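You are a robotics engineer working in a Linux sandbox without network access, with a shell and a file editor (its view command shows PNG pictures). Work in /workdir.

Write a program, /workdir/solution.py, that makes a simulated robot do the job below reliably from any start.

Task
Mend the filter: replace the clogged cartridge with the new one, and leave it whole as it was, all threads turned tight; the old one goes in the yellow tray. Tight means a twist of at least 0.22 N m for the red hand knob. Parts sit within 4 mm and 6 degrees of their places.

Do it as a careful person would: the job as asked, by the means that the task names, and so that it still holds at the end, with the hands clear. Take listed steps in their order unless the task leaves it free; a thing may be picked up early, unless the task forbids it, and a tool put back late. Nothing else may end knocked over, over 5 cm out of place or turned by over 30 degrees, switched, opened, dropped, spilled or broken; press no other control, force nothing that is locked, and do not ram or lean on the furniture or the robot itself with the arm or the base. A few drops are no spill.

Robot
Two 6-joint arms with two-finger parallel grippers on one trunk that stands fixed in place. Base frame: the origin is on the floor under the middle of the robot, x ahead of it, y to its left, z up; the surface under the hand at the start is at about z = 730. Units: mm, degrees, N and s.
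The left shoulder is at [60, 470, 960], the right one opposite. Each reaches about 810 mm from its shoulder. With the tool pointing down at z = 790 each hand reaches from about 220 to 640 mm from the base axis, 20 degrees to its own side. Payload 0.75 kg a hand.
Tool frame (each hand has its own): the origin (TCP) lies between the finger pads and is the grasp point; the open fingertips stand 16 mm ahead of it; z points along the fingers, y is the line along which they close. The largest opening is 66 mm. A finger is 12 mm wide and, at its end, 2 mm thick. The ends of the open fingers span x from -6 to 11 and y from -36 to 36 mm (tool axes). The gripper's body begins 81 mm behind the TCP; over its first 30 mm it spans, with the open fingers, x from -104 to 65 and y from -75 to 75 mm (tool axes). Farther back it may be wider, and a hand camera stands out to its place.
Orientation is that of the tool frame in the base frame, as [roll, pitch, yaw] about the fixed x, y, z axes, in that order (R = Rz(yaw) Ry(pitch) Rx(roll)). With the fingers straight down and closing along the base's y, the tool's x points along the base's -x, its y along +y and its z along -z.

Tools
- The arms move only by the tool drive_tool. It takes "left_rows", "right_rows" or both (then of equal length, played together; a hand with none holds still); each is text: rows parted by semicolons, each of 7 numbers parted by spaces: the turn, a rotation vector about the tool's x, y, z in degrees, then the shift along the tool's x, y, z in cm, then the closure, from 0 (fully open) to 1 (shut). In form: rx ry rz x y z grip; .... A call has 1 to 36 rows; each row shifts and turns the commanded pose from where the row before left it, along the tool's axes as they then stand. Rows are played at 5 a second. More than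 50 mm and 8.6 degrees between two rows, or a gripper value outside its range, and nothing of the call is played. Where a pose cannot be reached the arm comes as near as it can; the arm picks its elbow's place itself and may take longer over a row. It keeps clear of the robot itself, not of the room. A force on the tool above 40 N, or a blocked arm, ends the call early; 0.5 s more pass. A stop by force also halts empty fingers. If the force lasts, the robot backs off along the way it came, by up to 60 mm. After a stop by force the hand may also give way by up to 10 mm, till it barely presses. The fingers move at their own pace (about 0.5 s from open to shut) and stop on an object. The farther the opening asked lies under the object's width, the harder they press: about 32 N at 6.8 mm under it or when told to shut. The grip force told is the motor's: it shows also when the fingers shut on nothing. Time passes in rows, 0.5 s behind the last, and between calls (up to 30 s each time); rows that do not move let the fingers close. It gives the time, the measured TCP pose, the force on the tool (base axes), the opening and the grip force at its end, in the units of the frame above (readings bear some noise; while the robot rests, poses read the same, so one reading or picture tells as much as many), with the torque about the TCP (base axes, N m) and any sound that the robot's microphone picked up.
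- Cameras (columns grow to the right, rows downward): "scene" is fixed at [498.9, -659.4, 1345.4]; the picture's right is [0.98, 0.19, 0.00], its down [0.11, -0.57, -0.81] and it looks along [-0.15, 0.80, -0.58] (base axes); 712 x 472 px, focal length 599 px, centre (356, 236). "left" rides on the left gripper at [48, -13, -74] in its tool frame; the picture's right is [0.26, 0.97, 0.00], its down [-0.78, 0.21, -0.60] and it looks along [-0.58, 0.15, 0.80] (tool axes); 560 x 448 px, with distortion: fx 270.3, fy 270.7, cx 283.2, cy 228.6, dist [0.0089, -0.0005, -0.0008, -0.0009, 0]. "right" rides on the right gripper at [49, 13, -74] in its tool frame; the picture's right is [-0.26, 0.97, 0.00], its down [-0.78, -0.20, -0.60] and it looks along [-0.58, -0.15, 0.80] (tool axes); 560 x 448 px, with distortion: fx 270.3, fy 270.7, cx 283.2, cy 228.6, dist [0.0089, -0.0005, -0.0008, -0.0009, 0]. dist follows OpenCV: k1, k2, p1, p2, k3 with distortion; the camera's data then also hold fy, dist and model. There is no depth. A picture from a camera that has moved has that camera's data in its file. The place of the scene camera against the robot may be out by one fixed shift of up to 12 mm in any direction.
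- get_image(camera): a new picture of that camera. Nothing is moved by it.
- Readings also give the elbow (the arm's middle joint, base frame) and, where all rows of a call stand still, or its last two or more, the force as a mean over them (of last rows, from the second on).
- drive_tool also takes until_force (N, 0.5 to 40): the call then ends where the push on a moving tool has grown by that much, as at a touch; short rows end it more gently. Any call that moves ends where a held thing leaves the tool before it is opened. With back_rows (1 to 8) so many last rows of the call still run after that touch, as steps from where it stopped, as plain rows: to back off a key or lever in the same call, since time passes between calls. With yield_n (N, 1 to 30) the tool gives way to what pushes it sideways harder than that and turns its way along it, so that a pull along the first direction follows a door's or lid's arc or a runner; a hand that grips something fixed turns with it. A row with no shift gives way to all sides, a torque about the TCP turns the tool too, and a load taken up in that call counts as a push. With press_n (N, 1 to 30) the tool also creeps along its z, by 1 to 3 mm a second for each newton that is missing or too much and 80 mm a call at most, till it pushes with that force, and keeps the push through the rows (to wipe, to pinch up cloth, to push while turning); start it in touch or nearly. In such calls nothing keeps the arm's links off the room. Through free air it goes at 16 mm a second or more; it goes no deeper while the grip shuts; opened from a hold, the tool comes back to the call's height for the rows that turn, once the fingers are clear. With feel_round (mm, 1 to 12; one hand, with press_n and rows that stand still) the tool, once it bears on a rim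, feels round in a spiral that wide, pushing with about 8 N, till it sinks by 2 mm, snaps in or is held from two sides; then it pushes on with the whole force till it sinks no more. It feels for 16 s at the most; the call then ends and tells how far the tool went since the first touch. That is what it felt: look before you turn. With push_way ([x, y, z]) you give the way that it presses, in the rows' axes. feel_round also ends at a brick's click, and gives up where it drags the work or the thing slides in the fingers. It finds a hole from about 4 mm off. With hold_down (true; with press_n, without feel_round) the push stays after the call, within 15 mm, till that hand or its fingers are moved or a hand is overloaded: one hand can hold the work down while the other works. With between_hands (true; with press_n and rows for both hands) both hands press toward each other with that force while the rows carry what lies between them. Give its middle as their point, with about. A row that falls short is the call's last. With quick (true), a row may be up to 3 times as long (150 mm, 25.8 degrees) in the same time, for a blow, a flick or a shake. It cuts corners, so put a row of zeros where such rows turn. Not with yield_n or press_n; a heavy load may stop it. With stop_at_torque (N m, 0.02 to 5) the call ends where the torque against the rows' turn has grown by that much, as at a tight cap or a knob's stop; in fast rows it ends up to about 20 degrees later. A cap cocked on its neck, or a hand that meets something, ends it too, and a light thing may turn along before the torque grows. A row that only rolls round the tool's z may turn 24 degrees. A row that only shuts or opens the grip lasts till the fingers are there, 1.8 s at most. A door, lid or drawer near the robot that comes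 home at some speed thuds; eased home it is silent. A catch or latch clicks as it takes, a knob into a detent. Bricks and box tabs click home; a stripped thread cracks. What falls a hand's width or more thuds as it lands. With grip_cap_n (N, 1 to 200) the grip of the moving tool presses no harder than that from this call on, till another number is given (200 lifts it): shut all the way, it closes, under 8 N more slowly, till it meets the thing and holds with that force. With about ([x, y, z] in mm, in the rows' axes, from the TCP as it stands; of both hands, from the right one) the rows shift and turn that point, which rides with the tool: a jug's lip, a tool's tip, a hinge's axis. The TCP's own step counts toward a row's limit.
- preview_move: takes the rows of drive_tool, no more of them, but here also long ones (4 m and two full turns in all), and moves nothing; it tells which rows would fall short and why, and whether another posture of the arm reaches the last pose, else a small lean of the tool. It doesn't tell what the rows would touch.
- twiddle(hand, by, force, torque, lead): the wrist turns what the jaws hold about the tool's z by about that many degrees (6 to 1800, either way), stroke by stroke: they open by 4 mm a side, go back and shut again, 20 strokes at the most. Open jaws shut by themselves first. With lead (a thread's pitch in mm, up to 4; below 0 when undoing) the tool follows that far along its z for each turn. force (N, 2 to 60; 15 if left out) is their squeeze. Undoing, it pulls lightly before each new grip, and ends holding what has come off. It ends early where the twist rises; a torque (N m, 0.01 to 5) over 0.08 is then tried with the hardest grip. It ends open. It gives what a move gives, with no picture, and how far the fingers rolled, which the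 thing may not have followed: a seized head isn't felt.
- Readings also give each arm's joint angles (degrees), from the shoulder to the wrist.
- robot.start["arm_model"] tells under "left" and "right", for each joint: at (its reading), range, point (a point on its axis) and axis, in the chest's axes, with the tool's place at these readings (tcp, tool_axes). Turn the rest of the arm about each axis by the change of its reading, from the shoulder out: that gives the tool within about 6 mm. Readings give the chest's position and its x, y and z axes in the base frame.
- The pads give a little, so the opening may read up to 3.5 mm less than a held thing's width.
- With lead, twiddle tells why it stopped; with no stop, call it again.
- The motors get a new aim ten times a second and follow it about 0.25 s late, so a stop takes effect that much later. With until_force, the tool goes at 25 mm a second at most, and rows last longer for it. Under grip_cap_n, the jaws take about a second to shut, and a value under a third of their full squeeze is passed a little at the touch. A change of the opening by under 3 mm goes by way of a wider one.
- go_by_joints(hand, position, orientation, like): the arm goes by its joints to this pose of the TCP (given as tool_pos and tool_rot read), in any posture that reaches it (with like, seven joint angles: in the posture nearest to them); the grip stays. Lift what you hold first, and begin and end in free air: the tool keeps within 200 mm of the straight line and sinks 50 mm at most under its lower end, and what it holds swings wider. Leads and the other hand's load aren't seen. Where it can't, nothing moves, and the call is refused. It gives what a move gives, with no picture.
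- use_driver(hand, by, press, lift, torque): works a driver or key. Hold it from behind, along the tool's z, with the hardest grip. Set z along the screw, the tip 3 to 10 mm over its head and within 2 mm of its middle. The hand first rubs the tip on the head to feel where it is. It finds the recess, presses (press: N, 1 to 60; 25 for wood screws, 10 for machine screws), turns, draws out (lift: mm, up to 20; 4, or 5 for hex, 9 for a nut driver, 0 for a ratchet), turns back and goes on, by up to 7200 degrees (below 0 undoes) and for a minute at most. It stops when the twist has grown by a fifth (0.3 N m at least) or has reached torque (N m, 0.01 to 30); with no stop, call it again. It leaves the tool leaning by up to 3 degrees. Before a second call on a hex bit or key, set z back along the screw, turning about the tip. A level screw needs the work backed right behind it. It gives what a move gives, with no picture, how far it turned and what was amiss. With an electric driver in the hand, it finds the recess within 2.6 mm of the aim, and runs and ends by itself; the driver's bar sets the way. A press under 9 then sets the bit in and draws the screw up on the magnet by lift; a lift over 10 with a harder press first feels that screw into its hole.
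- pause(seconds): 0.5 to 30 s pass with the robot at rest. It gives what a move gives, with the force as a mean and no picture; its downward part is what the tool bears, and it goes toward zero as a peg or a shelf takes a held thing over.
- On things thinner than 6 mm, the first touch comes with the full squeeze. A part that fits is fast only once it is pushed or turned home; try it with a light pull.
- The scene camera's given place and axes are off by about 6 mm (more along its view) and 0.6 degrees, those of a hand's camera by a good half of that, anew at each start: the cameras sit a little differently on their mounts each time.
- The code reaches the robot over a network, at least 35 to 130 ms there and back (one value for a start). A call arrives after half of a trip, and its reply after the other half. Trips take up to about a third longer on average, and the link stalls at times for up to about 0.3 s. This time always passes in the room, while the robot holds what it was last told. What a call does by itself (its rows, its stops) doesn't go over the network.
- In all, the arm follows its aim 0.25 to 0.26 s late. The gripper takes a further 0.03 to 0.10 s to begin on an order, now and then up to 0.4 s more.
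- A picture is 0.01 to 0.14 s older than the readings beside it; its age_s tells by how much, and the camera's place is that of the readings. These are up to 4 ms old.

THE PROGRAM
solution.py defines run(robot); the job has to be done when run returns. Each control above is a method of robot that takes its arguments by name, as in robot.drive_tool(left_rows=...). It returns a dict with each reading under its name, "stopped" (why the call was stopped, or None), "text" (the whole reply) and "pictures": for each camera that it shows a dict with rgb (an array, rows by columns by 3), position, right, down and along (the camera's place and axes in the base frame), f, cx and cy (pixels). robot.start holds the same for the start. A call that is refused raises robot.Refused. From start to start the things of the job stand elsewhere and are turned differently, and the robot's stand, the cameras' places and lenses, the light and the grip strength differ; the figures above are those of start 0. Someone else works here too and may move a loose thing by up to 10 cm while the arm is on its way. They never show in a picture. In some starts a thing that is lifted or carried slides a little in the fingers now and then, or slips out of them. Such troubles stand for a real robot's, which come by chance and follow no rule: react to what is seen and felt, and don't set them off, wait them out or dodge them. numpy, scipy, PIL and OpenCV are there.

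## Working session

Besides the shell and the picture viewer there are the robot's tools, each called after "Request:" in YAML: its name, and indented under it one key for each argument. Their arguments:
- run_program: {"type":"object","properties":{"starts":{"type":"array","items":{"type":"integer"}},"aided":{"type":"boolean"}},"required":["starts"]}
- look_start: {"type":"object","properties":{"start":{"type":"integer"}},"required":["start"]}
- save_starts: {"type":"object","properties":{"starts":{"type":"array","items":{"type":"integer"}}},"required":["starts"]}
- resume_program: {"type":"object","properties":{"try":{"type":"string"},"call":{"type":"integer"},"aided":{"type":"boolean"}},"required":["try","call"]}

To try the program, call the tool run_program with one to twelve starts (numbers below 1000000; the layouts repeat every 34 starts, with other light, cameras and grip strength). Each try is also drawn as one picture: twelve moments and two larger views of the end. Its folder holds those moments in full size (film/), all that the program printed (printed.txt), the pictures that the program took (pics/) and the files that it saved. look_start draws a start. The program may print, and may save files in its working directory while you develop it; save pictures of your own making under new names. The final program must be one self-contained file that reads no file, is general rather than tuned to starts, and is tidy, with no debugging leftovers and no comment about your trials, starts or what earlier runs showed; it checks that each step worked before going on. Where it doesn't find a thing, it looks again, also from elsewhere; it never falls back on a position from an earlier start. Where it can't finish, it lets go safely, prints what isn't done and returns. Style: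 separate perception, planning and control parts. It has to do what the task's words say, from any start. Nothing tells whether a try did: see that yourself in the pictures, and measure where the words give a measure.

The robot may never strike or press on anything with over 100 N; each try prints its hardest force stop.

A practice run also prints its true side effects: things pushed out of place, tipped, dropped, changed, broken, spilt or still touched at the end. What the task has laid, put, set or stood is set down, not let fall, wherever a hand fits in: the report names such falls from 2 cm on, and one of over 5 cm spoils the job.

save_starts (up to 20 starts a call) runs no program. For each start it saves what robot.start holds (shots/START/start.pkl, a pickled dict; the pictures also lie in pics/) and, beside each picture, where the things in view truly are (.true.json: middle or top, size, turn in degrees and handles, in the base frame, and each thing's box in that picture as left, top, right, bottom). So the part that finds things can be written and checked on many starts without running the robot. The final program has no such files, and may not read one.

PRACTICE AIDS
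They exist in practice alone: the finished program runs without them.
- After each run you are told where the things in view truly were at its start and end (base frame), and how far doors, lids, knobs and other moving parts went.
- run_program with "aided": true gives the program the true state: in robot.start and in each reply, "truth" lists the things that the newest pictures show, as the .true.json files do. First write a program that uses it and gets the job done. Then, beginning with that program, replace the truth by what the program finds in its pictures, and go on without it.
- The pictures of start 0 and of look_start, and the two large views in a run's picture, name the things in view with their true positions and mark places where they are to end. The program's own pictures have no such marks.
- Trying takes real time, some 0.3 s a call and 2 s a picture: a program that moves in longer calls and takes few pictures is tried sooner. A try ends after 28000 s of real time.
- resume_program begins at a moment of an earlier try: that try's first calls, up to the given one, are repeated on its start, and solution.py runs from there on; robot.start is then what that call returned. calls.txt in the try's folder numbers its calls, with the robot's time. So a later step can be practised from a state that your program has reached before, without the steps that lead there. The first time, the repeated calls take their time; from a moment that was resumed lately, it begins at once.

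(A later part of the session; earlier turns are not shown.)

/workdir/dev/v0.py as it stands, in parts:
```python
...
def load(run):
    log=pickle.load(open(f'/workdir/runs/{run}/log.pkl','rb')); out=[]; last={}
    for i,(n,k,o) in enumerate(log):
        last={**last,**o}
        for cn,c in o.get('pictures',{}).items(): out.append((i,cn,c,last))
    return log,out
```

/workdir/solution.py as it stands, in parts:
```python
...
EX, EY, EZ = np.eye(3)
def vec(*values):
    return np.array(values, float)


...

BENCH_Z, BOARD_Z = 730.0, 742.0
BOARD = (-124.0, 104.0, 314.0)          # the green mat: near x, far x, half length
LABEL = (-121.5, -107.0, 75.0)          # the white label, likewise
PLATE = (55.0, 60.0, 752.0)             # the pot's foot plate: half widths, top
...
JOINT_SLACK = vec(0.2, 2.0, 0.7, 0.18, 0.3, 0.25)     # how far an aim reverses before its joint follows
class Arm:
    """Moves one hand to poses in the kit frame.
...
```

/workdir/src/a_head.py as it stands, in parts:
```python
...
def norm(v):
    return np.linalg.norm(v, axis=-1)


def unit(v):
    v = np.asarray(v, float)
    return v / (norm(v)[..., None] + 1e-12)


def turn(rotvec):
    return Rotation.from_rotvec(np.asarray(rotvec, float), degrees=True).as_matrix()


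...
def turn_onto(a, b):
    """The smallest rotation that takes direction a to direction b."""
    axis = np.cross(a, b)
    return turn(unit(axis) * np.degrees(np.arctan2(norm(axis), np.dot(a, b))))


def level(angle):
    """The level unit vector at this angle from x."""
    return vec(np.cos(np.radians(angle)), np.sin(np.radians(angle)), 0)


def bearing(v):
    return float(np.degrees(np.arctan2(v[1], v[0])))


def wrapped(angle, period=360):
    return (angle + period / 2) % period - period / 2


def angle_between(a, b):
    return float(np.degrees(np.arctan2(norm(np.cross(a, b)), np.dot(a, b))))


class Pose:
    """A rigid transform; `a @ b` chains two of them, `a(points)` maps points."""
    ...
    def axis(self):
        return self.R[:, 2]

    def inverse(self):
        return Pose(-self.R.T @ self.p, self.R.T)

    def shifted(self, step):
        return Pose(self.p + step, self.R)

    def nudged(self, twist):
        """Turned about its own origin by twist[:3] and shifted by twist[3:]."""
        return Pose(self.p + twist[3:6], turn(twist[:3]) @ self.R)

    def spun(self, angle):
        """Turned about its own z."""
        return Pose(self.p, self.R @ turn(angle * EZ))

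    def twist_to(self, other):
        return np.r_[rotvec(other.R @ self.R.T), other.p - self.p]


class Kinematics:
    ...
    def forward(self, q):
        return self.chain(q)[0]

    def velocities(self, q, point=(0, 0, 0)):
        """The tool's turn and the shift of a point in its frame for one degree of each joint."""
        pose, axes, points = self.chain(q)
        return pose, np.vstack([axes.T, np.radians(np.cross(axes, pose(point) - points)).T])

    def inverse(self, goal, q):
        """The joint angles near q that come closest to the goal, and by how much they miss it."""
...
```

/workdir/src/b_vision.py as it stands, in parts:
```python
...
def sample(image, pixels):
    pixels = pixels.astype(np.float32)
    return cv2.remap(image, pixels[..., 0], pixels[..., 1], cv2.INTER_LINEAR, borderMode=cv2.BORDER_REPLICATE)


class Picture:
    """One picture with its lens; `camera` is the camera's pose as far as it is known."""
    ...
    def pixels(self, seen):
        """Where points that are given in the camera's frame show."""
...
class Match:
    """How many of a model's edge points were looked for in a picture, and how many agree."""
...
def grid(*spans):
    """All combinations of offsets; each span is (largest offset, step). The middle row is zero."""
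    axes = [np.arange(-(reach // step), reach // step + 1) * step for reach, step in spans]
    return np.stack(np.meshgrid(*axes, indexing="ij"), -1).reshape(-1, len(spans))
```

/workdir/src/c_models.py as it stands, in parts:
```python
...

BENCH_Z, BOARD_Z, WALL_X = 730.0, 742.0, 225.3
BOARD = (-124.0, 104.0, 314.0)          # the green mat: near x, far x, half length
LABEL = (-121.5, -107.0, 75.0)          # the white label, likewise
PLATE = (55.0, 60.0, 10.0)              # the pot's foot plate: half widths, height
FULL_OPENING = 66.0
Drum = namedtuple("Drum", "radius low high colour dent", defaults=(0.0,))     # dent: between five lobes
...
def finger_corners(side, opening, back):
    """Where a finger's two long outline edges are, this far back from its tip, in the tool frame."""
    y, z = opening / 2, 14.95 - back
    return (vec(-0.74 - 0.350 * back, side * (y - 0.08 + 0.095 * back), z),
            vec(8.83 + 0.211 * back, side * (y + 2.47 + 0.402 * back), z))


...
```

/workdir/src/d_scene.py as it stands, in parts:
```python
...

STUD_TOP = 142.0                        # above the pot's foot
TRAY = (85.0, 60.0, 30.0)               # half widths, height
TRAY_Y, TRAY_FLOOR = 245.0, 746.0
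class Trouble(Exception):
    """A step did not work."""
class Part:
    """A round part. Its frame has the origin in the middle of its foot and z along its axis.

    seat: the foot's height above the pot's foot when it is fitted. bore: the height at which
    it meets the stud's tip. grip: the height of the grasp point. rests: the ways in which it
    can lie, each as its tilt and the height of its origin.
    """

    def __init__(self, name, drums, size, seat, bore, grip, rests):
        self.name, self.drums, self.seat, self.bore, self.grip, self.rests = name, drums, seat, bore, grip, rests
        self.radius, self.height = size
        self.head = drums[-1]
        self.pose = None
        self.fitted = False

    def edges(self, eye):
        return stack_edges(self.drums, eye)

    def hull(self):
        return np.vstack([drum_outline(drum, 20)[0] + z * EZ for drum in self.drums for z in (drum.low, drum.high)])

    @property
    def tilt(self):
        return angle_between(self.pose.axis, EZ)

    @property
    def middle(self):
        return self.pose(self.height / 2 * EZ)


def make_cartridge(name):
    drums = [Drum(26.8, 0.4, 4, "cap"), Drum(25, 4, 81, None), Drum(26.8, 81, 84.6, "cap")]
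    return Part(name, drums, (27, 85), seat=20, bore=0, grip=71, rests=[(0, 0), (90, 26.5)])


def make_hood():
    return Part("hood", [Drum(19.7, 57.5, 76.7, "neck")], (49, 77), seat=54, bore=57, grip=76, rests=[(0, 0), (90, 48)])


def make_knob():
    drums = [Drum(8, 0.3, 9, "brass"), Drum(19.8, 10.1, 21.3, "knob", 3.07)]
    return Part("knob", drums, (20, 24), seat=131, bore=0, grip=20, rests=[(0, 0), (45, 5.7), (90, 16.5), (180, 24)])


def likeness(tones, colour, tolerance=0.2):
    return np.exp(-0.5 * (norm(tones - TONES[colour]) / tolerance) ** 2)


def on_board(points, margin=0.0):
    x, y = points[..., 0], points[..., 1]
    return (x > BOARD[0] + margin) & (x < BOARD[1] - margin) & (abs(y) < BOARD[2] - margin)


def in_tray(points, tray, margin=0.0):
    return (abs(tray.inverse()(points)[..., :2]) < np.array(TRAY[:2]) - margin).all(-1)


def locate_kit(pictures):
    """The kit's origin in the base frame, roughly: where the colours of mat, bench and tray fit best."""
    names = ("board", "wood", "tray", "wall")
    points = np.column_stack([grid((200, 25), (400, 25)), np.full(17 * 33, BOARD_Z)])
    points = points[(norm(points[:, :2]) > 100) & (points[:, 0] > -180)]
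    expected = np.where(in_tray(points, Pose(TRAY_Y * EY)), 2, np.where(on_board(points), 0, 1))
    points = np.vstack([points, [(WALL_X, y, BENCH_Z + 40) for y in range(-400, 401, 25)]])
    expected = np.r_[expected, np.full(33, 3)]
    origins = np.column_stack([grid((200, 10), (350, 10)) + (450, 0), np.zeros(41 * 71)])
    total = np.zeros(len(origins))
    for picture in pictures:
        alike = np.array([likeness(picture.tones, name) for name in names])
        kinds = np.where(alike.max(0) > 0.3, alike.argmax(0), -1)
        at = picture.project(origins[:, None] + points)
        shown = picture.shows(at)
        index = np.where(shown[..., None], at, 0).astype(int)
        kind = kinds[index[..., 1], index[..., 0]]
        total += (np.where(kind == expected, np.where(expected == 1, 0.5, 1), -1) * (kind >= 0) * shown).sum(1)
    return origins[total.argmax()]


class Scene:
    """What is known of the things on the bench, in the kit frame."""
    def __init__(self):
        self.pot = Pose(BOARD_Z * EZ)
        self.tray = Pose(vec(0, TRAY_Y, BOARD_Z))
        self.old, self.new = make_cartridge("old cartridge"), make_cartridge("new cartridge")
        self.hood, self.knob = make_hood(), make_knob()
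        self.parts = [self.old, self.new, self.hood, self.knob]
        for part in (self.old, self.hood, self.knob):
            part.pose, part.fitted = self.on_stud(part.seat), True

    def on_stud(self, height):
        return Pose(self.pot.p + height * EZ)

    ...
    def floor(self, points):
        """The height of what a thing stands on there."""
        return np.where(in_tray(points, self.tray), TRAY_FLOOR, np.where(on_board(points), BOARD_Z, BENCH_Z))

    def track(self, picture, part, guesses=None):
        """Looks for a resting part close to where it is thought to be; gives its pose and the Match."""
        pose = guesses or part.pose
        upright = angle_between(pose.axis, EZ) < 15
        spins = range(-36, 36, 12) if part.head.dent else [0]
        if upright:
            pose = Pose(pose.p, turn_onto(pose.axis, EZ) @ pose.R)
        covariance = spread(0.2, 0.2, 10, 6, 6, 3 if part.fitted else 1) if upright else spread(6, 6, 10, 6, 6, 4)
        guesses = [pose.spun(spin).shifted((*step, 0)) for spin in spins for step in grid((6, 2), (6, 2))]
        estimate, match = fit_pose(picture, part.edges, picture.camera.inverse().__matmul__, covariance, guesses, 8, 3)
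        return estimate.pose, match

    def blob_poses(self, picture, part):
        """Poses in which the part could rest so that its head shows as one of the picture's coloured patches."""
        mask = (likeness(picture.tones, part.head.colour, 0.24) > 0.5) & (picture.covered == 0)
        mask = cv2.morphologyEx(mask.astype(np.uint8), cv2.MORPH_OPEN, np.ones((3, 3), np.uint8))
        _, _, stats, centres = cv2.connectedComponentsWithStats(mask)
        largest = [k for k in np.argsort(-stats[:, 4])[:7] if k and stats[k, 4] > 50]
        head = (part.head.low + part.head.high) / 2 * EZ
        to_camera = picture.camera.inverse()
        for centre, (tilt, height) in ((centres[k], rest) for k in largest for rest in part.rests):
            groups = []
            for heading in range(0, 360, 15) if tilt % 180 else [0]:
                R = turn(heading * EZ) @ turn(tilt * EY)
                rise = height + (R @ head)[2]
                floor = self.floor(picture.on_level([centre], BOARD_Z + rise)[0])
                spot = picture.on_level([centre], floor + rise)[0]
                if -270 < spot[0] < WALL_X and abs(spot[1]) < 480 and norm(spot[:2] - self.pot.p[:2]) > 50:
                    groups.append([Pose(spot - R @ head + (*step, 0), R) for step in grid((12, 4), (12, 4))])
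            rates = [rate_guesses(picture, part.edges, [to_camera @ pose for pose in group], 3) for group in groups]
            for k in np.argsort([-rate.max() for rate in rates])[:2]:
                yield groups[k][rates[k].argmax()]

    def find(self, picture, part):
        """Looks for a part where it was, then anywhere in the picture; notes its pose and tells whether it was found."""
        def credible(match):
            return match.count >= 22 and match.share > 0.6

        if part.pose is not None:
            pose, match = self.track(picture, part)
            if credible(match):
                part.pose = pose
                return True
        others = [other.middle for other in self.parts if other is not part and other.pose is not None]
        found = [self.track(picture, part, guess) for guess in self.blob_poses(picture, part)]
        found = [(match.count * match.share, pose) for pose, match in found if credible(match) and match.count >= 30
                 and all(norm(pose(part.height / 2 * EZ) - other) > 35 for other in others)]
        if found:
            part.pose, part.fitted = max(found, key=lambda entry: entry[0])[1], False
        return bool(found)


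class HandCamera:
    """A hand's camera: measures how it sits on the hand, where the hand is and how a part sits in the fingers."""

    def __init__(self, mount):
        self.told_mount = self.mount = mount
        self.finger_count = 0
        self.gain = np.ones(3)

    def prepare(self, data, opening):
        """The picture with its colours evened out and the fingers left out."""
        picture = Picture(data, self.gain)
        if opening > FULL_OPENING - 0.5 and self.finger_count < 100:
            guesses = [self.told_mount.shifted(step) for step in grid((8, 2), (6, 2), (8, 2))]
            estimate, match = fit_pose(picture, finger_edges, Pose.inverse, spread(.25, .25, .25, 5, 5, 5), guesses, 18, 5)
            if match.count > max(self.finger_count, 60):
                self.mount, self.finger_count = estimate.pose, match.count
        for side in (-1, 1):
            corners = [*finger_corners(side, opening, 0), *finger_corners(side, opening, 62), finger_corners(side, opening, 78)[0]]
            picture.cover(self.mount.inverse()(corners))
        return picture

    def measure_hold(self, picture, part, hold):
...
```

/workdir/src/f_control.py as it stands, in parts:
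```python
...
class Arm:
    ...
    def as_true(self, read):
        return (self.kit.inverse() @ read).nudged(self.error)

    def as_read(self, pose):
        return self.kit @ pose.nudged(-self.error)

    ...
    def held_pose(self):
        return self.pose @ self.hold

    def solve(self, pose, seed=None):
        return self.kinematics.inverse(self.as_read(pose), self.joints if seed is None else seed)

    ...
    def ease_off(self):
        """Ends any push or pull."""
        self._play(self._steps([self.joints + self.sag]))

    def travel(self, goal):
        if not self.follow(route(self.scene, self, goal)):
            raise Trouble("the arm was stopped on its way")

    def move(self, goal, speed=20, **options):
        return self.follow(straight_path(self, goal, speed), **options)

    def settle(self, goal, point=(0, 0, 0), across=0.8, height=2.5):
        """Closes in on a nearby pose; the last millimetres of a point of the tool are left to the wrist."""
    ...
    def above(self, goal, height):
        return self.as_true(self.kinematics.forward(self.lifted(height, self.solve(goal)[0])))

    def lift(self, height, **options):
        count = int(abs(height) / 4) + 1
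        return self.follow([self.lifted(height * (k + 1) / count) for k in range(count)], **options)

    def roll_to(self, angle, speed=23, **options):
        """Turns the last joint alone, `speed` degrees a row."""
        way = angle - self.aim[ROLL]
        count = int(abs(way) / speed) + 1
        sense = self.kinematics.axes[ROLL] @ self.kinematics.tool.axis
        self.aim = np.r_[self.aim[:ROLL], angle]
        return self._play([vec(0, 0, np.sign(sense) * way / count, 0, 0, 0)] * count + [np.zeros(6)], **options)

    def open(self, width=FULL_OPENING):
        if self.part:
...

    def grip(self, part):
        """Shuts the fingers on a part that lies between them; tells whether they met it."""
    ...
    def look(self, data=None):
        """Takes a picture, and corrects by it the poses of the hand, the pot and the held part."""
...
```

View /tmp/m.png

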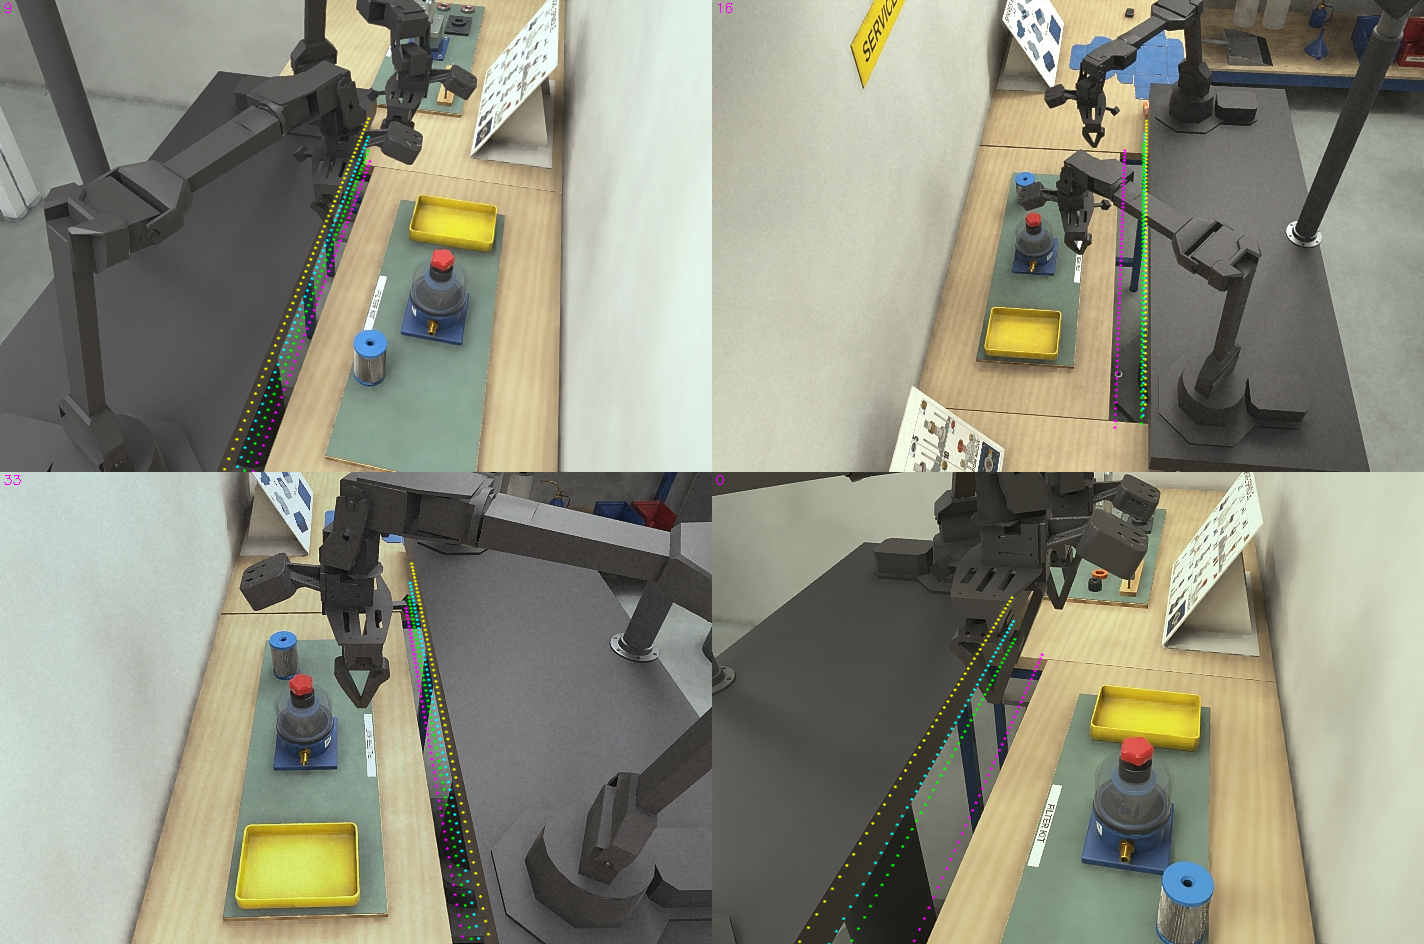

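```bash
cd /workdir; cp -r src dev/src_v2; python3 - <<'E'
import re
def sub(f,a,b,n=1):
    s=open(f).read(); assert s.count(a)>=1,(f,a); open(f,'w').write(s.replace(a,b) if n==0 else s.replace(a,b,n))
sub('src/c_models.py','BENCH_Z, BOARD_Z, WALL_X = 730.0, 742.0, 225.3\n','BENCH_Z, BOARD_Z = 730.0, 742.0\nBENCH_EDGE_X, WALL_X = -212.0, 225.3\n')
sub('src/d_scene.py','''    it meets the stud's tip. grip: the height of the grasp point. rests: the ways in which it
    can lie, each as its tilt and the height of its origin.
    """

    def __init__(self, name, drums, size, seat, bore, grip, rests):
        self.name, self.drums, self.seat, self.bore, self.grip, self.rests = name, drums, seat, bore, grip, rests
        self.radius, self.height = size
''','''    it meets the stud's tip. grip: the height of the grasp point. lean: how the fingers lean on
    it. rests: the ways in which it can lie, each as its tilt and the height of its origin.
    """

    def __init__(self, name, drums, size, seat=0, bore=0, grip=0, lean=0, rests=(), reversible=False):
        self.name, self.drums, self.rests, self.reversible = name, drums, rests, reversible
        self.seat, self.bore, self.grip, self.lean = seat, bore, grip, lean
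        self.radius, self.height = size
''')
sub('src/d_scene.py','''    @property
    def tilt(self):
        return angle_between(self.pose.axis, EZ)
''','''    @property
    def upright(self):
        return angle_between(self.pose.axis, EZ) < 15
''')
sub('src/d_scene.py','seat=20, bore=0, grip=71, rests=[(0, 0), (90, 26.5)])','seat=20, grip=71, lean=-12, rests=[(0, 0), (90, 26.5)], reversible=True)')
sub('src/d_scene.py','''    return Part("hood", [Drum(19.7, 57.5, 76.7, "neck")], (49, 77), seat=54, bore=57, grip=76, rests=[(0, 0), (90, 48)])''','''    drums = [Drum(19.7, 57.5, 76.7, "neck")]
    return Part("hood", drums, (49, 77), seat=54, bore=57, grip=76, lean=-12, rests=[(0, 0), (90, 48)])''')
sub('src/d_scene.py','seat=131, bore=0, grip=20,','seat=131, grip=20,')
sub('src/d_scene.py','''    def track(self, picture, part, guesses=None):
        """Looks for a resting part close to where it is thought to be; gives its pose and the Match."""
        pose = guesses or part.pose
''','''    def track(self, picture, part, pose):
        """Looks for a resting part close to this pose; gives its pose and the Match."""
''')
sub('src/d_scene.py','pose, match = self.track(picture, part)\n','pose, match = self.track(picture, part, part.pose)\n')
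sub('src/d_scene.py','if -270 < spot[0] < WALL_X','if BENCH_EDGE_X < spot[0] < WALL_X')
sub('src/d_scene.py','''        self.tray = Pose(vec(0, TRAY_Y, BOARD_Z))
''','''        self.tray = Pose(vec(0, TRAY_Y, BOARD_Z))
        self.stand = None                   # the upper front edge of the robot's own base plate
''')
sub('src/d_scene.py','''        return bool(found)

''','''        return bool(found)

    def find_tray(self, picture):
        """Lays the tray's outline over the yellow in the picture; tells whether enough of it shows."""
        cell = 6
        spots = np.column_stack([grid((240, cell), (300, cell)) + (0, 200), np.full(81 * 101, BOARD_Z + TRAY[2] / 2)])
        seen = picture.camera.inverse()(spots).reshape(81, 101, 3)
        at = picture.pixels(seen)
        yellow = likeness(sample(picture.tones, at), "tray", 0.3) > 0.4
        votes = (np.where(yellow, 1, -1) * picture.shows(at) * (seen[..., 2] > 15)).astype(np.float32).ravel()
        present = votes[in_tray(spots, self.tray)].sum()
        best = present + 0.15 * abs(present), self.tray
        window = np.column_stack([grid((108, cell), (108, cell)), np.zeros(37 * 37)])
        for yaw in range(-90, 90, 6):
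            outline = in_tray(window, Pose().spun(yaw)).reshape(37, 37).astype(np.float32)
            score = cv2.filter2D(votes.reshape(81, 101), -1, outline, borderType=cv2.BORDER_CONSTANT).ravel()
            if score.max() > best[0]:
                best = score.max(), Pose((*spots[score.argmax(), :2], BOARD_Z)).spun(yaw)
        shows = best[0] * cell ** 2 > 0.4 * 4 * TRAY[0] * TRAY[1]
        if shows:
            self.tray = best[1]
        return shows

''')
E
cat > src/e_plan.py <<'E'
# ======================================================================================
# Planning: grasps, free places and routes
# ======================================================================================

WRIST_LENGTH = 200.0                    # from the wrist's centre to the grasp point
EASY_REACH, FULL_REACH = 555.0, 598.0   # from the shoulder to the wrist's centre
ROLL_RANGE = 168.0
OVER_STUD = STUD_TOP + 14               # a part's foot at this height is clear of the stud
UPSIDE_DOWN = np.diag([-1.0, 1.0, -1.0])

Plan = namedtuple("Plan", "cost pose hold")     # a tool pose, and the part's pose in the tool frame


def hand_points(opening):
    """Points on the outside of the hand, in the tool frame."""
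    points = []
    for side in (-1, 1):
        for back in range(0, 91, 15):
            far, near = finger_corners(side, opening, back)
            points += [far, near, (far[0], near[1], far[2]), (near[0], far[1], far[2])]
    points += [(x, y, z) for x in np.linspace(-104, 65, 7) for y in np.linspace(-75, 75, 7) for z in (-81, -115)]
    points += [(x, y, -62) for x in (35, 65) for y in (-30, 0, 30)]
    points += [50 * level(angle) - back * EZ for angle in range(0, 360, 45) for back in (150, 200, 245)]
    return np.array(points, float)


OPEN_HAND = hand_points(FULL_OPENING)


def outline_points(part):
    ring = part.radius * np.array([level(angle) for angle in range(0, 360, 30)] + [np.zeros(3)])
    return np.vstack([ring + z * EZ for z in np.linspace(0, part.height, 3)])


def clearance(scene, points, without=None):
    """The least distance from the points to the wall, the bench and the things on it."""
    nipples = scene.pot @ Pose((0, NIPPLE_END, NIPPLE_Z), turn(90 * EX))
    drums = [(scene.pot, 82, PLATE[2]), (scene.pot, 50, 65), (scene.pot, 5, STUD_TOP), (nipples, 9, 2 * NIPPLE_END)]
    drums += [(part.pose, part.radius, part.height) for part in scene.parts if part is not without and part.pose is not None]
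    gaps = [WALL_X - points[..., 0], points[..., 2] - scene.floor(points) + 8, (points - scene.stand)[..., ::2].max(-1)]
    for pose, radius, height in drums:
        local = pose.inverse()(points)
        gaps.append(np.maximum(norm(local[..., :2]) - radius, abs(local[..., 2] - height / 2) - height / 2))
    local = scene.tray.inverse()(points)
    gaps.append(np.maximum(abs((abs(local[..., :2]) - TRAY[:2]).max(-1) + 2) - 2, local[..., 2] - TRAY[2]))
    return float(np.min(gaps))


def hold_for(part, lean):
    """How an upright part sits in a tool that leans by this much toward where its camera faces."""
    return Pose(part.grip * EZ, turn(-lean * EY) @ UPSIDE_DOWN).inverse()


def hover_height(part, upright=True):
    """How far above its grasp the fingertips are well over a part."""
    return 30 + (part.height - part.grip if upright else part.radius)


def wrist_distance(arm, pose):
    """How far the wrist's centre is from the shoulder, truly or as read, whichever is more."""
    return max(norm(p.p - WRIST_LENGTH * p.axis - arm.kinematics.shoulder) for p in (arm.kit @ pose, arm.as_read(pose)))


def cheapest(plans):
    return min(filter(None, plans), key=lambda plan: plan.cost, default=None)


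def plan_reach(scene, arm, part, place, hold, rise, step=10):
    """The easiest tool pose with a part, held like this, at the place and `rise` above it; or None.

    The part may be spun about its axis by multiples of `step`.
    """
    rated = []
    for spin in range(0, 360, step):
        pose = place.spun(spin) @ hold.inverse()
        reach = max(wrist_distance(arm, pose), wrist_distance(arm, pose.shifted(rise * EZ)))
        if reach < FULL_REACH and pose.axis[2] < -0.2:
            room = clearance(scene, pose(OPEN_HAND), part)
            if room > 6:
                rated.append(Plan(0.02 * reach + max(0, reach - EASY_REACH) + 3 * max(0, 25 - room), pose, hold))
    best = None
    for plan in sorted(rated, key=lambda entry: entry.cost):
        if best and plan.cost > best.cost:
            break
        q, miss = arm.solve(plan.pose)
        if miss < 1 and (q - arm.kinematics.limits[:, 0] > 7).all() and (arm.kinematics.limits[:, 1] - q > 7).all():
            extra = 0.004 * abs(q[ROLL] - arm.joints[ROLL]) + max(0, 25 - q[WRIST])
            best = cheapest([best, plan._replace(cost=plan.cost + extra)])
    return best


def plan_grasp(scene, arm, part):
    """The grasp on an upright part with which it can be fitted, or None."""
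    if not part.upright:
        return None
    rise = max(hover_height(part), (OVER_STUD - part.seat) * part.fitted)
    return plan_reach(scene, arm, part, part.pose, hold_for(part, part.lean), rise, 36 if part.head.dent else 10)


def plan_any_grasp(scene, arm, part):
    """A grasp with which a loose part can at least be stood upright elsewhere, or None."""
    plans = [plan_grasp(scene, arm, part)]
    if part.upright:
        options = [(part.pose, lean, 36 if part.head.dent else 10, part.lean - lean) for lean in (-25, -40)]
    else:
        across = unit(np.cross(EZ, part.pose.axis))
        place = Pose(part.pose.p, np.column_stack([np.cross(across, part.pose.axis), across, part.pose.axis]))
        ends = [place, place @ Pose(part.height * EZ, UPSIDE_DOWN)][:1 + part.reversible]
        options = [(end, lean, 180, abs(lean + 40)) for end in ends for lean in (-70, -60, -50, -40, -30, 30, 45)]
    for place, lean, step, extra in options:
        plan = plan_reach(scene, arm, part, place, hold_for(part, lean), hover_height(part, part.upright), step)
        plans.append(plan and plan._replace(cost=plan.cost + extra))
    return cheapest(plans)


def free_spot(scene, part, users):
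    """The best free place for a part; users are the arms that have to reach it, each with its hold."""
    spots = np.column_stack([grid((110, 10), (300, 10)) - (10, 0), np.full(23 * 61, BOARD_Z)])
    spots = spots[on_board(spots, min(part.radius, 30) + 4)]
    strip_x = (BENCH_EDGE_X + 10 + BOARD[0]) / 2
    if part.radius < BOARD[0] - strip_x - 8:
        spots = np.vstack([spots, [(strip_x, y, BENCH_Z) for y in range(-300, 301, 10)]])
    room = [norm(np.maximum(abs(pose.inverse()(spots)[:, :2]) - half, 0))
            for pose, half in ((scene.pot, (PLATE[0], NIPPLE_END)), (scene.tray, TRAY[:2]))]
    for other in scene.parts:
        if other is not part and other.pose is not None and not other.fitted:
            room.append(norm(spots[:, :2] - other.middle[:2]) - (other.radius if other.upright else other.height / 1.7) - 10)
    room = np.min(room, axis=0) - part.radius
    distance = np.array([norm((arm.kit(spots) - arm.kinematics.shoulder)[:, :2]) for arm, _ in users])
    cost = 2 * np.maximum(0, 30 - room) + 0.05 * norm(spots - scene.pot.p) + 60 * ~on_board(spots)
    cost += 0.5 * np.maximum(0, distance.max(0) - 540) + np.maximum(0, 330 - distance.min(0))
    best = None
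    for k in [k for k in np.argsort(cost) if room[k] > 6 and distance[:, k].max() < 640][:150]:
        if best and cost[k] > best.cost - 11:
            break
        plans = [plan_reach(scene, arm, part, Pose(spots[k]), hold, hover_height(part), 20) for arm, hold in users]
        if all(plans):
            best = cheapest([best, Plan(cost[k] + max(plan.cost for plan in plans), Pose(spots[k]), None)])
    if best is None:
        raise Trouble(f"there is no free place for the {part.name}")
    return best.pose


def within_reach(arm, pose):
    """The pose, drawn in toward the shoulder as far as needed."""
    inward = unit((arm.kinematics.shoulder - arm.kit(pose.p)) * (1, 1, 0))
    for _ in range(3):
        pose = pose.shifted(inward * max(0, wrist_distance(arm, pose) - FULL_REACH + 4))
    return pose


def route(scene, arm, goal):
    """Joint angles that lead to the goal, over everything in the way and no higher than needed."""
    points = hand_points(arm.width)
    if arm.part:
        points = np.vstack([points, arm.hold(outline_points(arm.part))])
    start, end = arm.pose, arm.solve(goal)[0]
    needed = min(20, *(clearance(scene, pose(points), arm.part) - 3 for pose in (start, goal)))
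    best = None
    for height in [0, *np.arange(max(start.p[2], goal.p[2]), 1130, 20)]:
        corners = [arm.joints]
        for pose, seed in ((start, arm.joints), (goal, end)):
            if height > pose.p[2]:
                corners.append(arm.solve(within_reach(arm, pose.shifted((height - pose.p[2]) * EZ)), seed)[0])
                corners[-1][ROLL] = np.clip(seed[ROLL] + wrapped(corners[-1][ROLL] - seed[ROLL]), -ROLL_RANGE, ROLL_RANGE)
        path = joint_path(arm, corners + [end])
        room = clearance(scene, np.array([arm.as_true(arm.kinematics.forward(q))(points) for q in path]), arm.part)
        if room >= needed:
            return path
        if best is None or room > best[0]:
            best = room, path
    if best[0] < min(needed, 5) - 3:
        raise Trouble("there is no free way for the arm")
    return best[1]


def eased(count):
    """The shares of a way that is gone in about `count` rows, slowly at both ends."""
    pace = np.ones(count) if count < 2 else np.r_[0.4, np.ones(count - 1), 0.45, 0.2]
    return np.cumsum(pace) / pace.sum()


def joint_path(arm, corners, speed=36):
    path = []
    for a, b in zip(corners, corners[1:]):
        J = arm.kinematics.velocities((a + b) / 2)[1]
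        count = int(max(norm(J[3:] @ (b - a)) / speed, norm(J[:3] @ (b - a)) / 7.5)) + 1
        path += [a + share * (b - a) for share in eased(count)]
    return path


def straight_path(arm, goal, speed):
    """Joint angles along the straight line to a pose, `speed` mm a row."""
    start, path, q = arm.pose, [], arm.joints
    twist = start.twist_to(goal)
    for share in eased(int(max(norm(twist[3:]) / speed, norm(twist[:3]) / 6)) + 1):
        q = arm.solve(start.nudged(twist * share), q)[0]
        path.append(q)
    return path


def with_roll(arm, pose, roll, step):
    """The tool pose spun by a multiple of `step` so that the last joint comes close to `roll`, but not past it."""
    side = np.sign(roll)
    return pose.spun(-side * step * ((roll - arm.solve(pose)[0][ROLL]) * side // step))


E
python3 - <<'E'
def sub(f,a,b,n=1):
    s=open(f).read(); assert s.count(a)>=1,(f,a); open(f,'w').write(s.replace(a,b) if n==0 else s.replace(a,b,n))
sub('/workdir/src/d_scene.py','STUD_TOP = 142.0                        # above the pot\'s foot\n','STUD_TOP, NIPPLE_Z = 142.0, 33.0        # above the pot\'s foot\nNIPPLE_END = 69.0                       # from the pot\'s axis, along y\n')
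E
cat > src/g_job.py <<'E'
# ======================================================================================
# Control: the job
# ======================================================================================

STAND_EDGE = vec(185, 0, 860)           # the upper front edge of the robot's base plate, base frame
PARKING = vec(300, 420, 1030)           # of the left hand, base frame
KNOB_REACH = 568.0                      # the stud's largest level distance from the shoulder
PITCH, THREAD_LENGTH = 1.25, 8.0
TIGHT = 0.35
STROKE_END = 165.0


class Job:
    """The steps of the repair. The near arm works at the pot; the other one passes cartridges on."""

    def __init__(self, robot):
        self.robot, self.scene = robot, Scene()
        self.arms = [Arm(robot, side, self.scene) for side in ("left", "right")]
        self.near, self.parked = None, []

    # ---- looking ---------------------------------------------------------------------

    def find_kit(self):
        data = self.robot.start["pictures"]
        origin = locate_kit([arm.camera.prepare(data[arm.side], arm.width) for arm in self.arms] + [Picture(data["scene"])])
        for arm in self.arms:
            arm.kit = Pose(origin)
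        pictures = [arm.look(data[arm.side]) for arm in self.arms]
        if not all(picture.located for picture in pictures):
            raise Trouble("the kit's board is not to be seen")
        shift = np.mean([arm.error[3:] for arm in self.arms], axis=0) * (1, 1, 0)
        for arm in self.arms:
            arm.kit, arm.error = Pose(origin - shift), arm.error - np.r_[0, 0, 0, shift]
        self.scene.stand = STAND_EDGE - (origin - shift)
        self.near = min(self.arms, key=lambda arm: self.stud_distance(arm) + 20 * (arm.side == "left"))
        self.scene.find_tray(pictures[0])
        if not self.scene.find(pictures[1], self.scene.new):
            self.search(self.scene.new)

    def stud_distance(self, arm):
        return norm((arm.kit(self.scene.pot.p) - arm.kinematics.shoulder)[:2])

    def survey(self, y):
        """Pictures of the bench from above, first of the part around this y."""
        views = [(arm, arm.kit.inverse()(vec(330, sign * side_y, 1020)), heading)
                 for arm, sign in zip(self.arms, (1, -1)) for side_y, heading in ((120, 0), (220, 25), (300, -25))]
        for arm, place, heading in sorted(views, key=lambda view: abs(view[1][1] - y)):
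            if not arm.part:
                self.use(arm)
                arm.travel(Pose(place, turn(heading * EZ) @ UPSIDE_DOWN))
                picture = arm.look()
                if picture.located:
                    yield picture

    def search(self, part):
        y = -200 if part.pose is None else part.pose.p[1]
        if not any(self.scene.find(picture, part) for picture in self.survey(y)):
            raise Trouble(f"the {part.name} is not to be seen")

    # ---- handling --------------------------------------------------------------------

    def park(self, arm):
        if arm not in self.parked:
            place = arm.kit.inverse()(PARKING * (1, 1 if arm.side == "left" else -1, 1))
            arm.travel(with_roll(arm, Pose(place, UPSIDE_DOWN), np.clip(arm.joints[ROLL], -120, 120) or 1, 10))
            self.parked.append(arm)

    def use(self, arm):
        """Clears the bench for this arm."""
        self.park(self.arms[arm is self.arms[0]])
        self.parked = [other for other in self.parked if other is not arm]

    def pick(self, arm, part, plan):
        """Grips a part; tells whether it was still where the plan has it."""
        self.use(arm)
        arm.open()
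        expected = part.pose = plan.pose @ plan.hold
        arm.travel(plan.pose.shifted(hover_height(part, part.upright) * EZ))
        if not self.scene.find(arm.look(), part):
            self.search(part)
            return False
        if norm(part.pose.p - expected.p) > 15 or angle_between(part.pose.axis, expected.axis) > 15:
            return False
        arm.move(part.pose @ plan.hold.inverse(), 12)
        self.scene.find(arm.look(), part)
        self.close_on(arm, part, plan.hold)
        return True

    def close_on(self, arm, part, hold):
        goal = part.pose @ hold.inverse()
        if norm(goal.p - arm.pose.p) > 12:
            raise Trouble(f"the fingers did not get round the {part.name}")
        arm.settle(goal, across=1.2, height=2)
        if not arm.grip(part):
            raise Trouble(f"the fingers missed the {part.name}")

    def set_down(self, arm, place):
        part = arm.part
        plan = plan_reach(self.scene, arm, part, place, arm.hold, hover_height(part))
        if plan is None:
            raise Trouble(f"the place for the {part.name} is out of reach")
        place = plan.pose @ plan.hold
        arm.travel(plan.pose.shifted(hover_height(part) * EZ))
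        arm.look()
        arm.move((place @ arm.hold.inverse()).shifted(-5 * EZ), 9, free=False)
        self.release(arm)
        part.pose = Pose((*part.pose.p[:2], place.p[2]), place.R)
        if not self.scene.find(arm.look(), part) or not part.upright:
            raise Trouble(f"the {part.name} does not stand where it was put")

    def release(self, arm):
        """Opens the fingers and lifts them off the part."""
        part = arm.part
        arm.open()
        arm.move(within_reach(arm, arm.pose.shifted((hover_height(part) + 3) * EZ)))

    def lift_off(self, arm):
        """Lifts the held part clear of what it stands on, or of the stud."""
        part = arm.part
        height = self.scene.on_stud(OVER_STUD).p[2] - arm.held_pose.p[2] if part.fitted else 30
        goal = arm.pose.shifted(height * EZ)
        arm.move(goal, 14, free=not part.fitted)
        if arm.pose.p[2] < goal.p[2] - 8:
            raise Trouble(f"the {part.name} does not come up")
        part.fitted = False

    def bring(self, part, arm):
        """Sees to it that a loose part stands where this arm can grasp it; gives the grasp."""
        for _ in range(5):
            plan = plan_grasp(self.scene, arm, part)
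            if plan and plan.cost < 70:
                return plan
            plans = {helper: plan_any_grasp(self.scene, helper, part) for helper in self.arms}
            best = cheapest(plans.values())
            if best is None:
                raise Trouble(f"the {part.name} is out of reach")
            if best.cost > (plan.cost - 20 if plan else np.inf):
                return plan
            helper = next(helper for helper in self.arms if plans[helper] is best)
            if self.pick(helper, part, best):
                self.lift_off(helper)
                self.set_down(helper, free_spot(self.scene, part, [(helper, helper.hold), (arm, hold_for(part, part.lean))]))
        raise Trouble(f"the {part.name} could not be brought within reach")

    def fetch(self, part, arm):
        """Ends with the part lifted in this arm's fingers."""
        for _ in range(4):
            if arm.part is part:
                return
            plan = plan_grasp(self.scene, arm, part) if part.fitted else self.bring(part, arm)
            if plan is None:
                raise Trouble(f"the {part.name} is out of reach")
            if self.pick(arm, part, plan):
                if part.fitted and part is self.scene.knob:
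                    self.unscrew(arm)
                self.lift_off(arm)
        raise Trouble(f"the {part.name} could not be picked up")

    def thread_on(self, arm):
        """Lowers the held part over the stud's tip."""
        part, scene = arm.part, self.scene
        plan = plan_reach(scene, arm, part, scene.on_stud(part.seat), arm.hold, OVER_STUD - part.seat)
        if plan is None:
            raise Trouble("the stud is out of reach")
        pose = with_roll(arm, plan.pose, STROKE_END, 1) if part is scene.knob else plan.pose
        spin = turn_onto((pose @ arm.hold).axis, EZ) @ (pose @ arm.hold).R

        def tool_at(height):
            return Pose(scene.on_stud(height).p, spin) @ arm.hold.inverse()

        arm.travel(tool_at(OVER_STUD))
        arm.look()
        entry = STUD_TOP - part.bore
        arm.move(arm.above(tool_at(entry), 6), 12)
        arm.look()
        arm.settle(arm.above(tool_at(entry), 6), arm.hold(part.bore * EZ), across=0.5)
        depth = min(entry - part.seat, 8)
        arm.lift(scene.on_stud(entry - depth).p[2] - arm.held_pose.p[2], free=False)
        return tool_at

    # ---- the knob's thread -----------------------------------------------------------

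    def regrip(self, arm, roll):
        """Lets go of the knob on its stud, turns the hand to about this roll and grips again."""
        knob = self.scene.knob
        hold = hold_for(knob, 0)
        arm.open(52)
        arm.roll_to(arm.solve(with_roll(arm, knob.pose @ hold.inverse(), roll, 36))[0][ROLL])
        if not self.scene.find(arm.look(), knob):
            raise Trouble("the knob is not to be seen on its stud")
        spin = bearing(arm.pose.R @ hold.R @ EX) - bearing(knob.pose.R @ EX)
        knob.pose = knob.pose.spun(spin - wrapped(spin, 36))
        self.close_on(arm, knob, hold)

    def comes_free(self, arm):
        """Pulls lightly at the knob."""
        before = arm.pose.p[2]
        arm.lift(5, free=False)
        if arm.pose.p[2] - before > 3:
            return True
        arm.ease_off()
        return False

    def unscrew(self, arm):
        for _ in range(14):
            if arm.joints[ROLL] > 0:
                self.regrip(arm, -ROLL_RANGE)
            rise = self.scene.knob.pose.p[2] - self.scene.on_stud(self.scene.knob.seat).p[2]
            arm.roll_to(STROKE_END)
            if rise > THREAD_LENGTH / 2 and self.comes_free(arm):
                return
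        raise Trouble("the knob does not come off")

    # ---- the steps -------------------------------------------------------------------

    def put_aside(self, part, takers=()):
        if part.fitted or self.near.part is part:
            self.fetch(part, self.near)
            users = [(self.near, self.near.hold)] + [(arm, hold_for(part, part.lean)) for arm in takers]
            self.set_down(self.near, free_spot(self.scene, part, users))

    def discard_old(self):
        old, scene, left = self.scene.old, self.scene, self.arms[0]
        if self.near is not left:
            self.put_aside(old, [left])
        self.fetch(old, left)
        self.set_down(left, Pose((*scene.tray.p[:2], TRAY_FLOOR)))

    def fit(self, part):
        arm = self.near
        self.fetch(part, arm)
        tool_at = self.thread_on(arm)
        arm.move(tool_at(part.seat - 4), 10, free=False)
        part.fitted = True
        self.release(arm)
        self.scene.find(arm.look(), part)

    def steps(self):
        scene = self.scene
        return [
            ("find the kit", self.find_kit),
            ("bring the new cartridge within reach", lambda: self.bring(scene.new, self.near)),
            ("take off the knob", lambda: self.put_aside(scene.knob)),
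            ("take off the hood", lambda: self.put_aside(scene.hood)),
            ("put the old cartridge in the tray", self.discard_old),
            ("fit the new cartridge", lambda: self.fit(scene.new)),
            ("fit the hood", lambda: self.fit(scene.hood)),
        ]


def run(robot):
    for name, step in Job(robot).steps():
        step()
E
cat > dev/mock.py <<'E'
"""planning-only check of the job on all layouts: the arms teleport, vision is the truth"""
exec(open('/workdir/dev/lib.py').read())
import json,time
class R: pass
class Pic: located=True
def _play(self,steps,**o):
    self.joints=self.aim.copy(); self.read=self.kinematics.forward(self.joints)
    self.width=2*self.part.head.radius-1 if self.part else 66*(1-self.closure); self.rows=getattr(self,'rows',0)+len(steps)+3; return True
Arm._play=_play
JOINT_SAG*=0; JOINT_SLACK*=0
Arm.look=lambda self,data=None: Pic()
def _grip(self,part):
    self.closure=1; self.part=part; self.hold=self.pose.inverse()@part.pose; self.width=2*part.head.radius-1; return True
Arm.grip=_grip
Scene.find=lambda self,p,part: True
Scene.find_tray=lambda self,p: True
Job.unscrew=lambda self,arm: None
OUT=[]
_sd=Job.set_down
def sd(self,arm,place,*a,**k):
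    p=plan_reach(self.scene,arm,arm.part,place,arm.hold,hover_height(arm.part)); OUT.append(f"{arm.side[0]}:{arm.part.name[:3]}->({place.p[0]:.0f},{place.p[1]:.0f})c{p.cost if p else -1:.0f}"); _sd(self,arm,place,*a,**k)
Job.set_down=sd
_pk=Job.pick
def pk(self,arm,part,plan):
    OUT.append(f"{arm.side[0]}^{part.name[:3]} c{plan.cost:.0f}"+(f" lean{np.degrees(np.arctan2(plan.hold.axis[0],-plan.hold.axis[2])):.0f}" if not part.upright else '')); return _pk(self,arm,part,plan)
Job.pick=pk
def setup(s):
    r=R(); r.start=st=pickle.load(open(f'/workdir/shots/{s}/start.pkl','rb')); T={}
    for c in ('scene','left','right'):
        for t in json.load(open(f'/workdir/shots/{s}/pics/000_{c}.true.json'))['things']:
            if 'centre' in t: T[t['name']]=t
    P=vec(*T['filter kit board']['centre'][:2],0)+(10,0,0); j=Job(r); n=T['new cartridge']
    for a in j.arms: a.kit=Pose(P)
    j.scene.stand=STAND_EDGE-P
    Rn=turn((n['yaw']+90)*EZ)@turn(n['tilt']*EY); j.scene.new.pose=Pose(vec(*n['centre'])-P-Rn@(42.5*EZ),Rn)
    j.near=min(j.arms,key=lambda a:j.stud_distance(a)+20*(a.side=='left'))
    return j,P
if __name__=='__main__':
  for s in [int(a) for a in sys.argv[1:]] or range(34):
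    j,P=setup(s); OUT.clear(); t0=time.time()
    try:
        for name,step in j.steps()[1:]: step()
    except Trouble as e: OUT.append(f'!!! {name}: {e}')
    print(s,P[:2],j.near.side,*OUT,f'{time.time()-t0:.1f}s rows',sum(getattr(a,'rows',0) for a in j.arms),flush=True)
E
python3 dev/mock.py
```

```text
0 [ 470. -100.] right !!! take off the knob: the knob is out of reach 0.0s rows 0
1 [ 470. -100.] right !!! bring the new cartridge within reach: the new cartridge is out of reach 0.0s rows 0
2 [420.  50.] left r^new c9 r:new->(-90,-110)c9 !!! take off the knob: the knob is out of reach 0.7s rows 112
3 [420.  50.] left r^new c10 r:new->(-90,-110)c9 !!! take off the knob: the knob is out of reach 0.7s rows 116
4 [420. -50.] right r^new c44 lean50 r:new->(0,-130)c8 r^new c30 !!! bring the new cartridge within reach: the fingers did not get round the new cartridge 0.4s rows 182
5 [420.  50.] left r^new c11 r:new->(-90,-110)c9 !!! take off the knob: the knob is out of reach 0.6s rows 111
6 [420. -50.] right !!! take off the knob: the knob is out of reach 0.0s rows 0
7 [420.  50.] left !!! bring the new cartridge within reach: the new cartridge is out of reach 0.0s rows 0
8 [470.  50.] left r^new c45 lean50 r:new->(-163,-40)c8 !!! take off the knob: the knob is out of reach 0.3s rows 122
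9 [420.   0.] right !!! take off the knob: the knob is out of reach 0.0s rows 0
10 [420. 100.] left r^new c46 lean50 r:new->(-90,-120)c8 !!! take off the knob: the knob is out of reach 0.1s rows 119
11 [420. -50.] right !!! take off the knob: the knob is out of reach 0.0s rows 0
12 [420.   0.] right !!! take off the knob: the knob is out of reach 0.0s rows 0
13 [420. 100.] left r^new c24 r:new->(-90,-120)c9 !!! take off the knob: the knob is out of reach 0.1s rows 111
14 [420.  50.] left r^new c10 r:new->(-90,-110)c9 !!! take off the knob: the knob is out of reach 0.6s rows 106
15 [420. -50.] right !!! take off the knob: the knob is out of reach 0.0s rows 0
16 [470.  50.] left r^new c11 r:new->(-163,-40)c10 !!! take off the knob: the knob is out of reach 0.3s rows 113
17 [420.   0.] right !!! take off the knob: the knob is out of reach 0.0s rows 0
18 [420. -50.] right !!! take off the knob: the knob is out of reach 0.0s rows 0
19 [420.  50.] left r^new c8 r:new->(-90,-110)c9 !!! take off the knob: the knob is out of reach 0.7s rows 114
20 [420. -50.] right !!! take off the knob: the knob is out of reach 0.0s rows 0
21 [470. 100.] left r^new c24 r:new->(-90,-120)c10 !!! take off the knob: the knob is out of reach 0.1s rows 112
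22 [420. -50.] right !!! take off the knob: the knob is out of reach 0.0s rows 0
23 [470.  50.] left r^new c10 r:new->(-163,-40)c10 !!! take off the knob: the knob is out of reach 0.3s rows 116
24 [420.  50.] left r^new c8 r:new->(-90,-110)c9 !!! take off the knob: the knob is out of reach 0.6s rows 108
25 [420. -50.] right !!! take off the knob: the knob is out of reach 0.0s rows 0
26 [420.   0.] right !!! take off the knob: the knob is out of reach 0.0s rows 0
27 [420.  50.] left r^new c32 lean40 r:new->(-90,-110)c9 !!! take off the knob: the knob is out of reach 0.6s rows 135
28 [420. 100.] left r^new c24 r:new->(-90,-120)c9 !!! take off the knob: the knob is out of reach 0.1s rows 108
29 [420.  50.] left r^new c11 r:new->(-90,-110)c9 !!! take off the knob: the knob is out of reach 0.6s rows 113
30 [470.  50.] left r^new c11 r:new->(-163,-40)c10 !!! take off the knob: the knob is out of reach 0.3s rows 120
31 [420.  50.] left r^new c24 r:new->(-90,-110)c9 !!! take off the knob: the knob is out of reach 0.6s rows 112
32 [420. 150.] left r^new c11 r:new->(-90,-150)c10 !!! take off the knob: the knob is out of reach 0.2s rows 108
33 [420. 150.] left r^new c11 r:new->(-90,-150)c10 !!! take off the knob: the knob is out of reach 0.2s rows 105
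```

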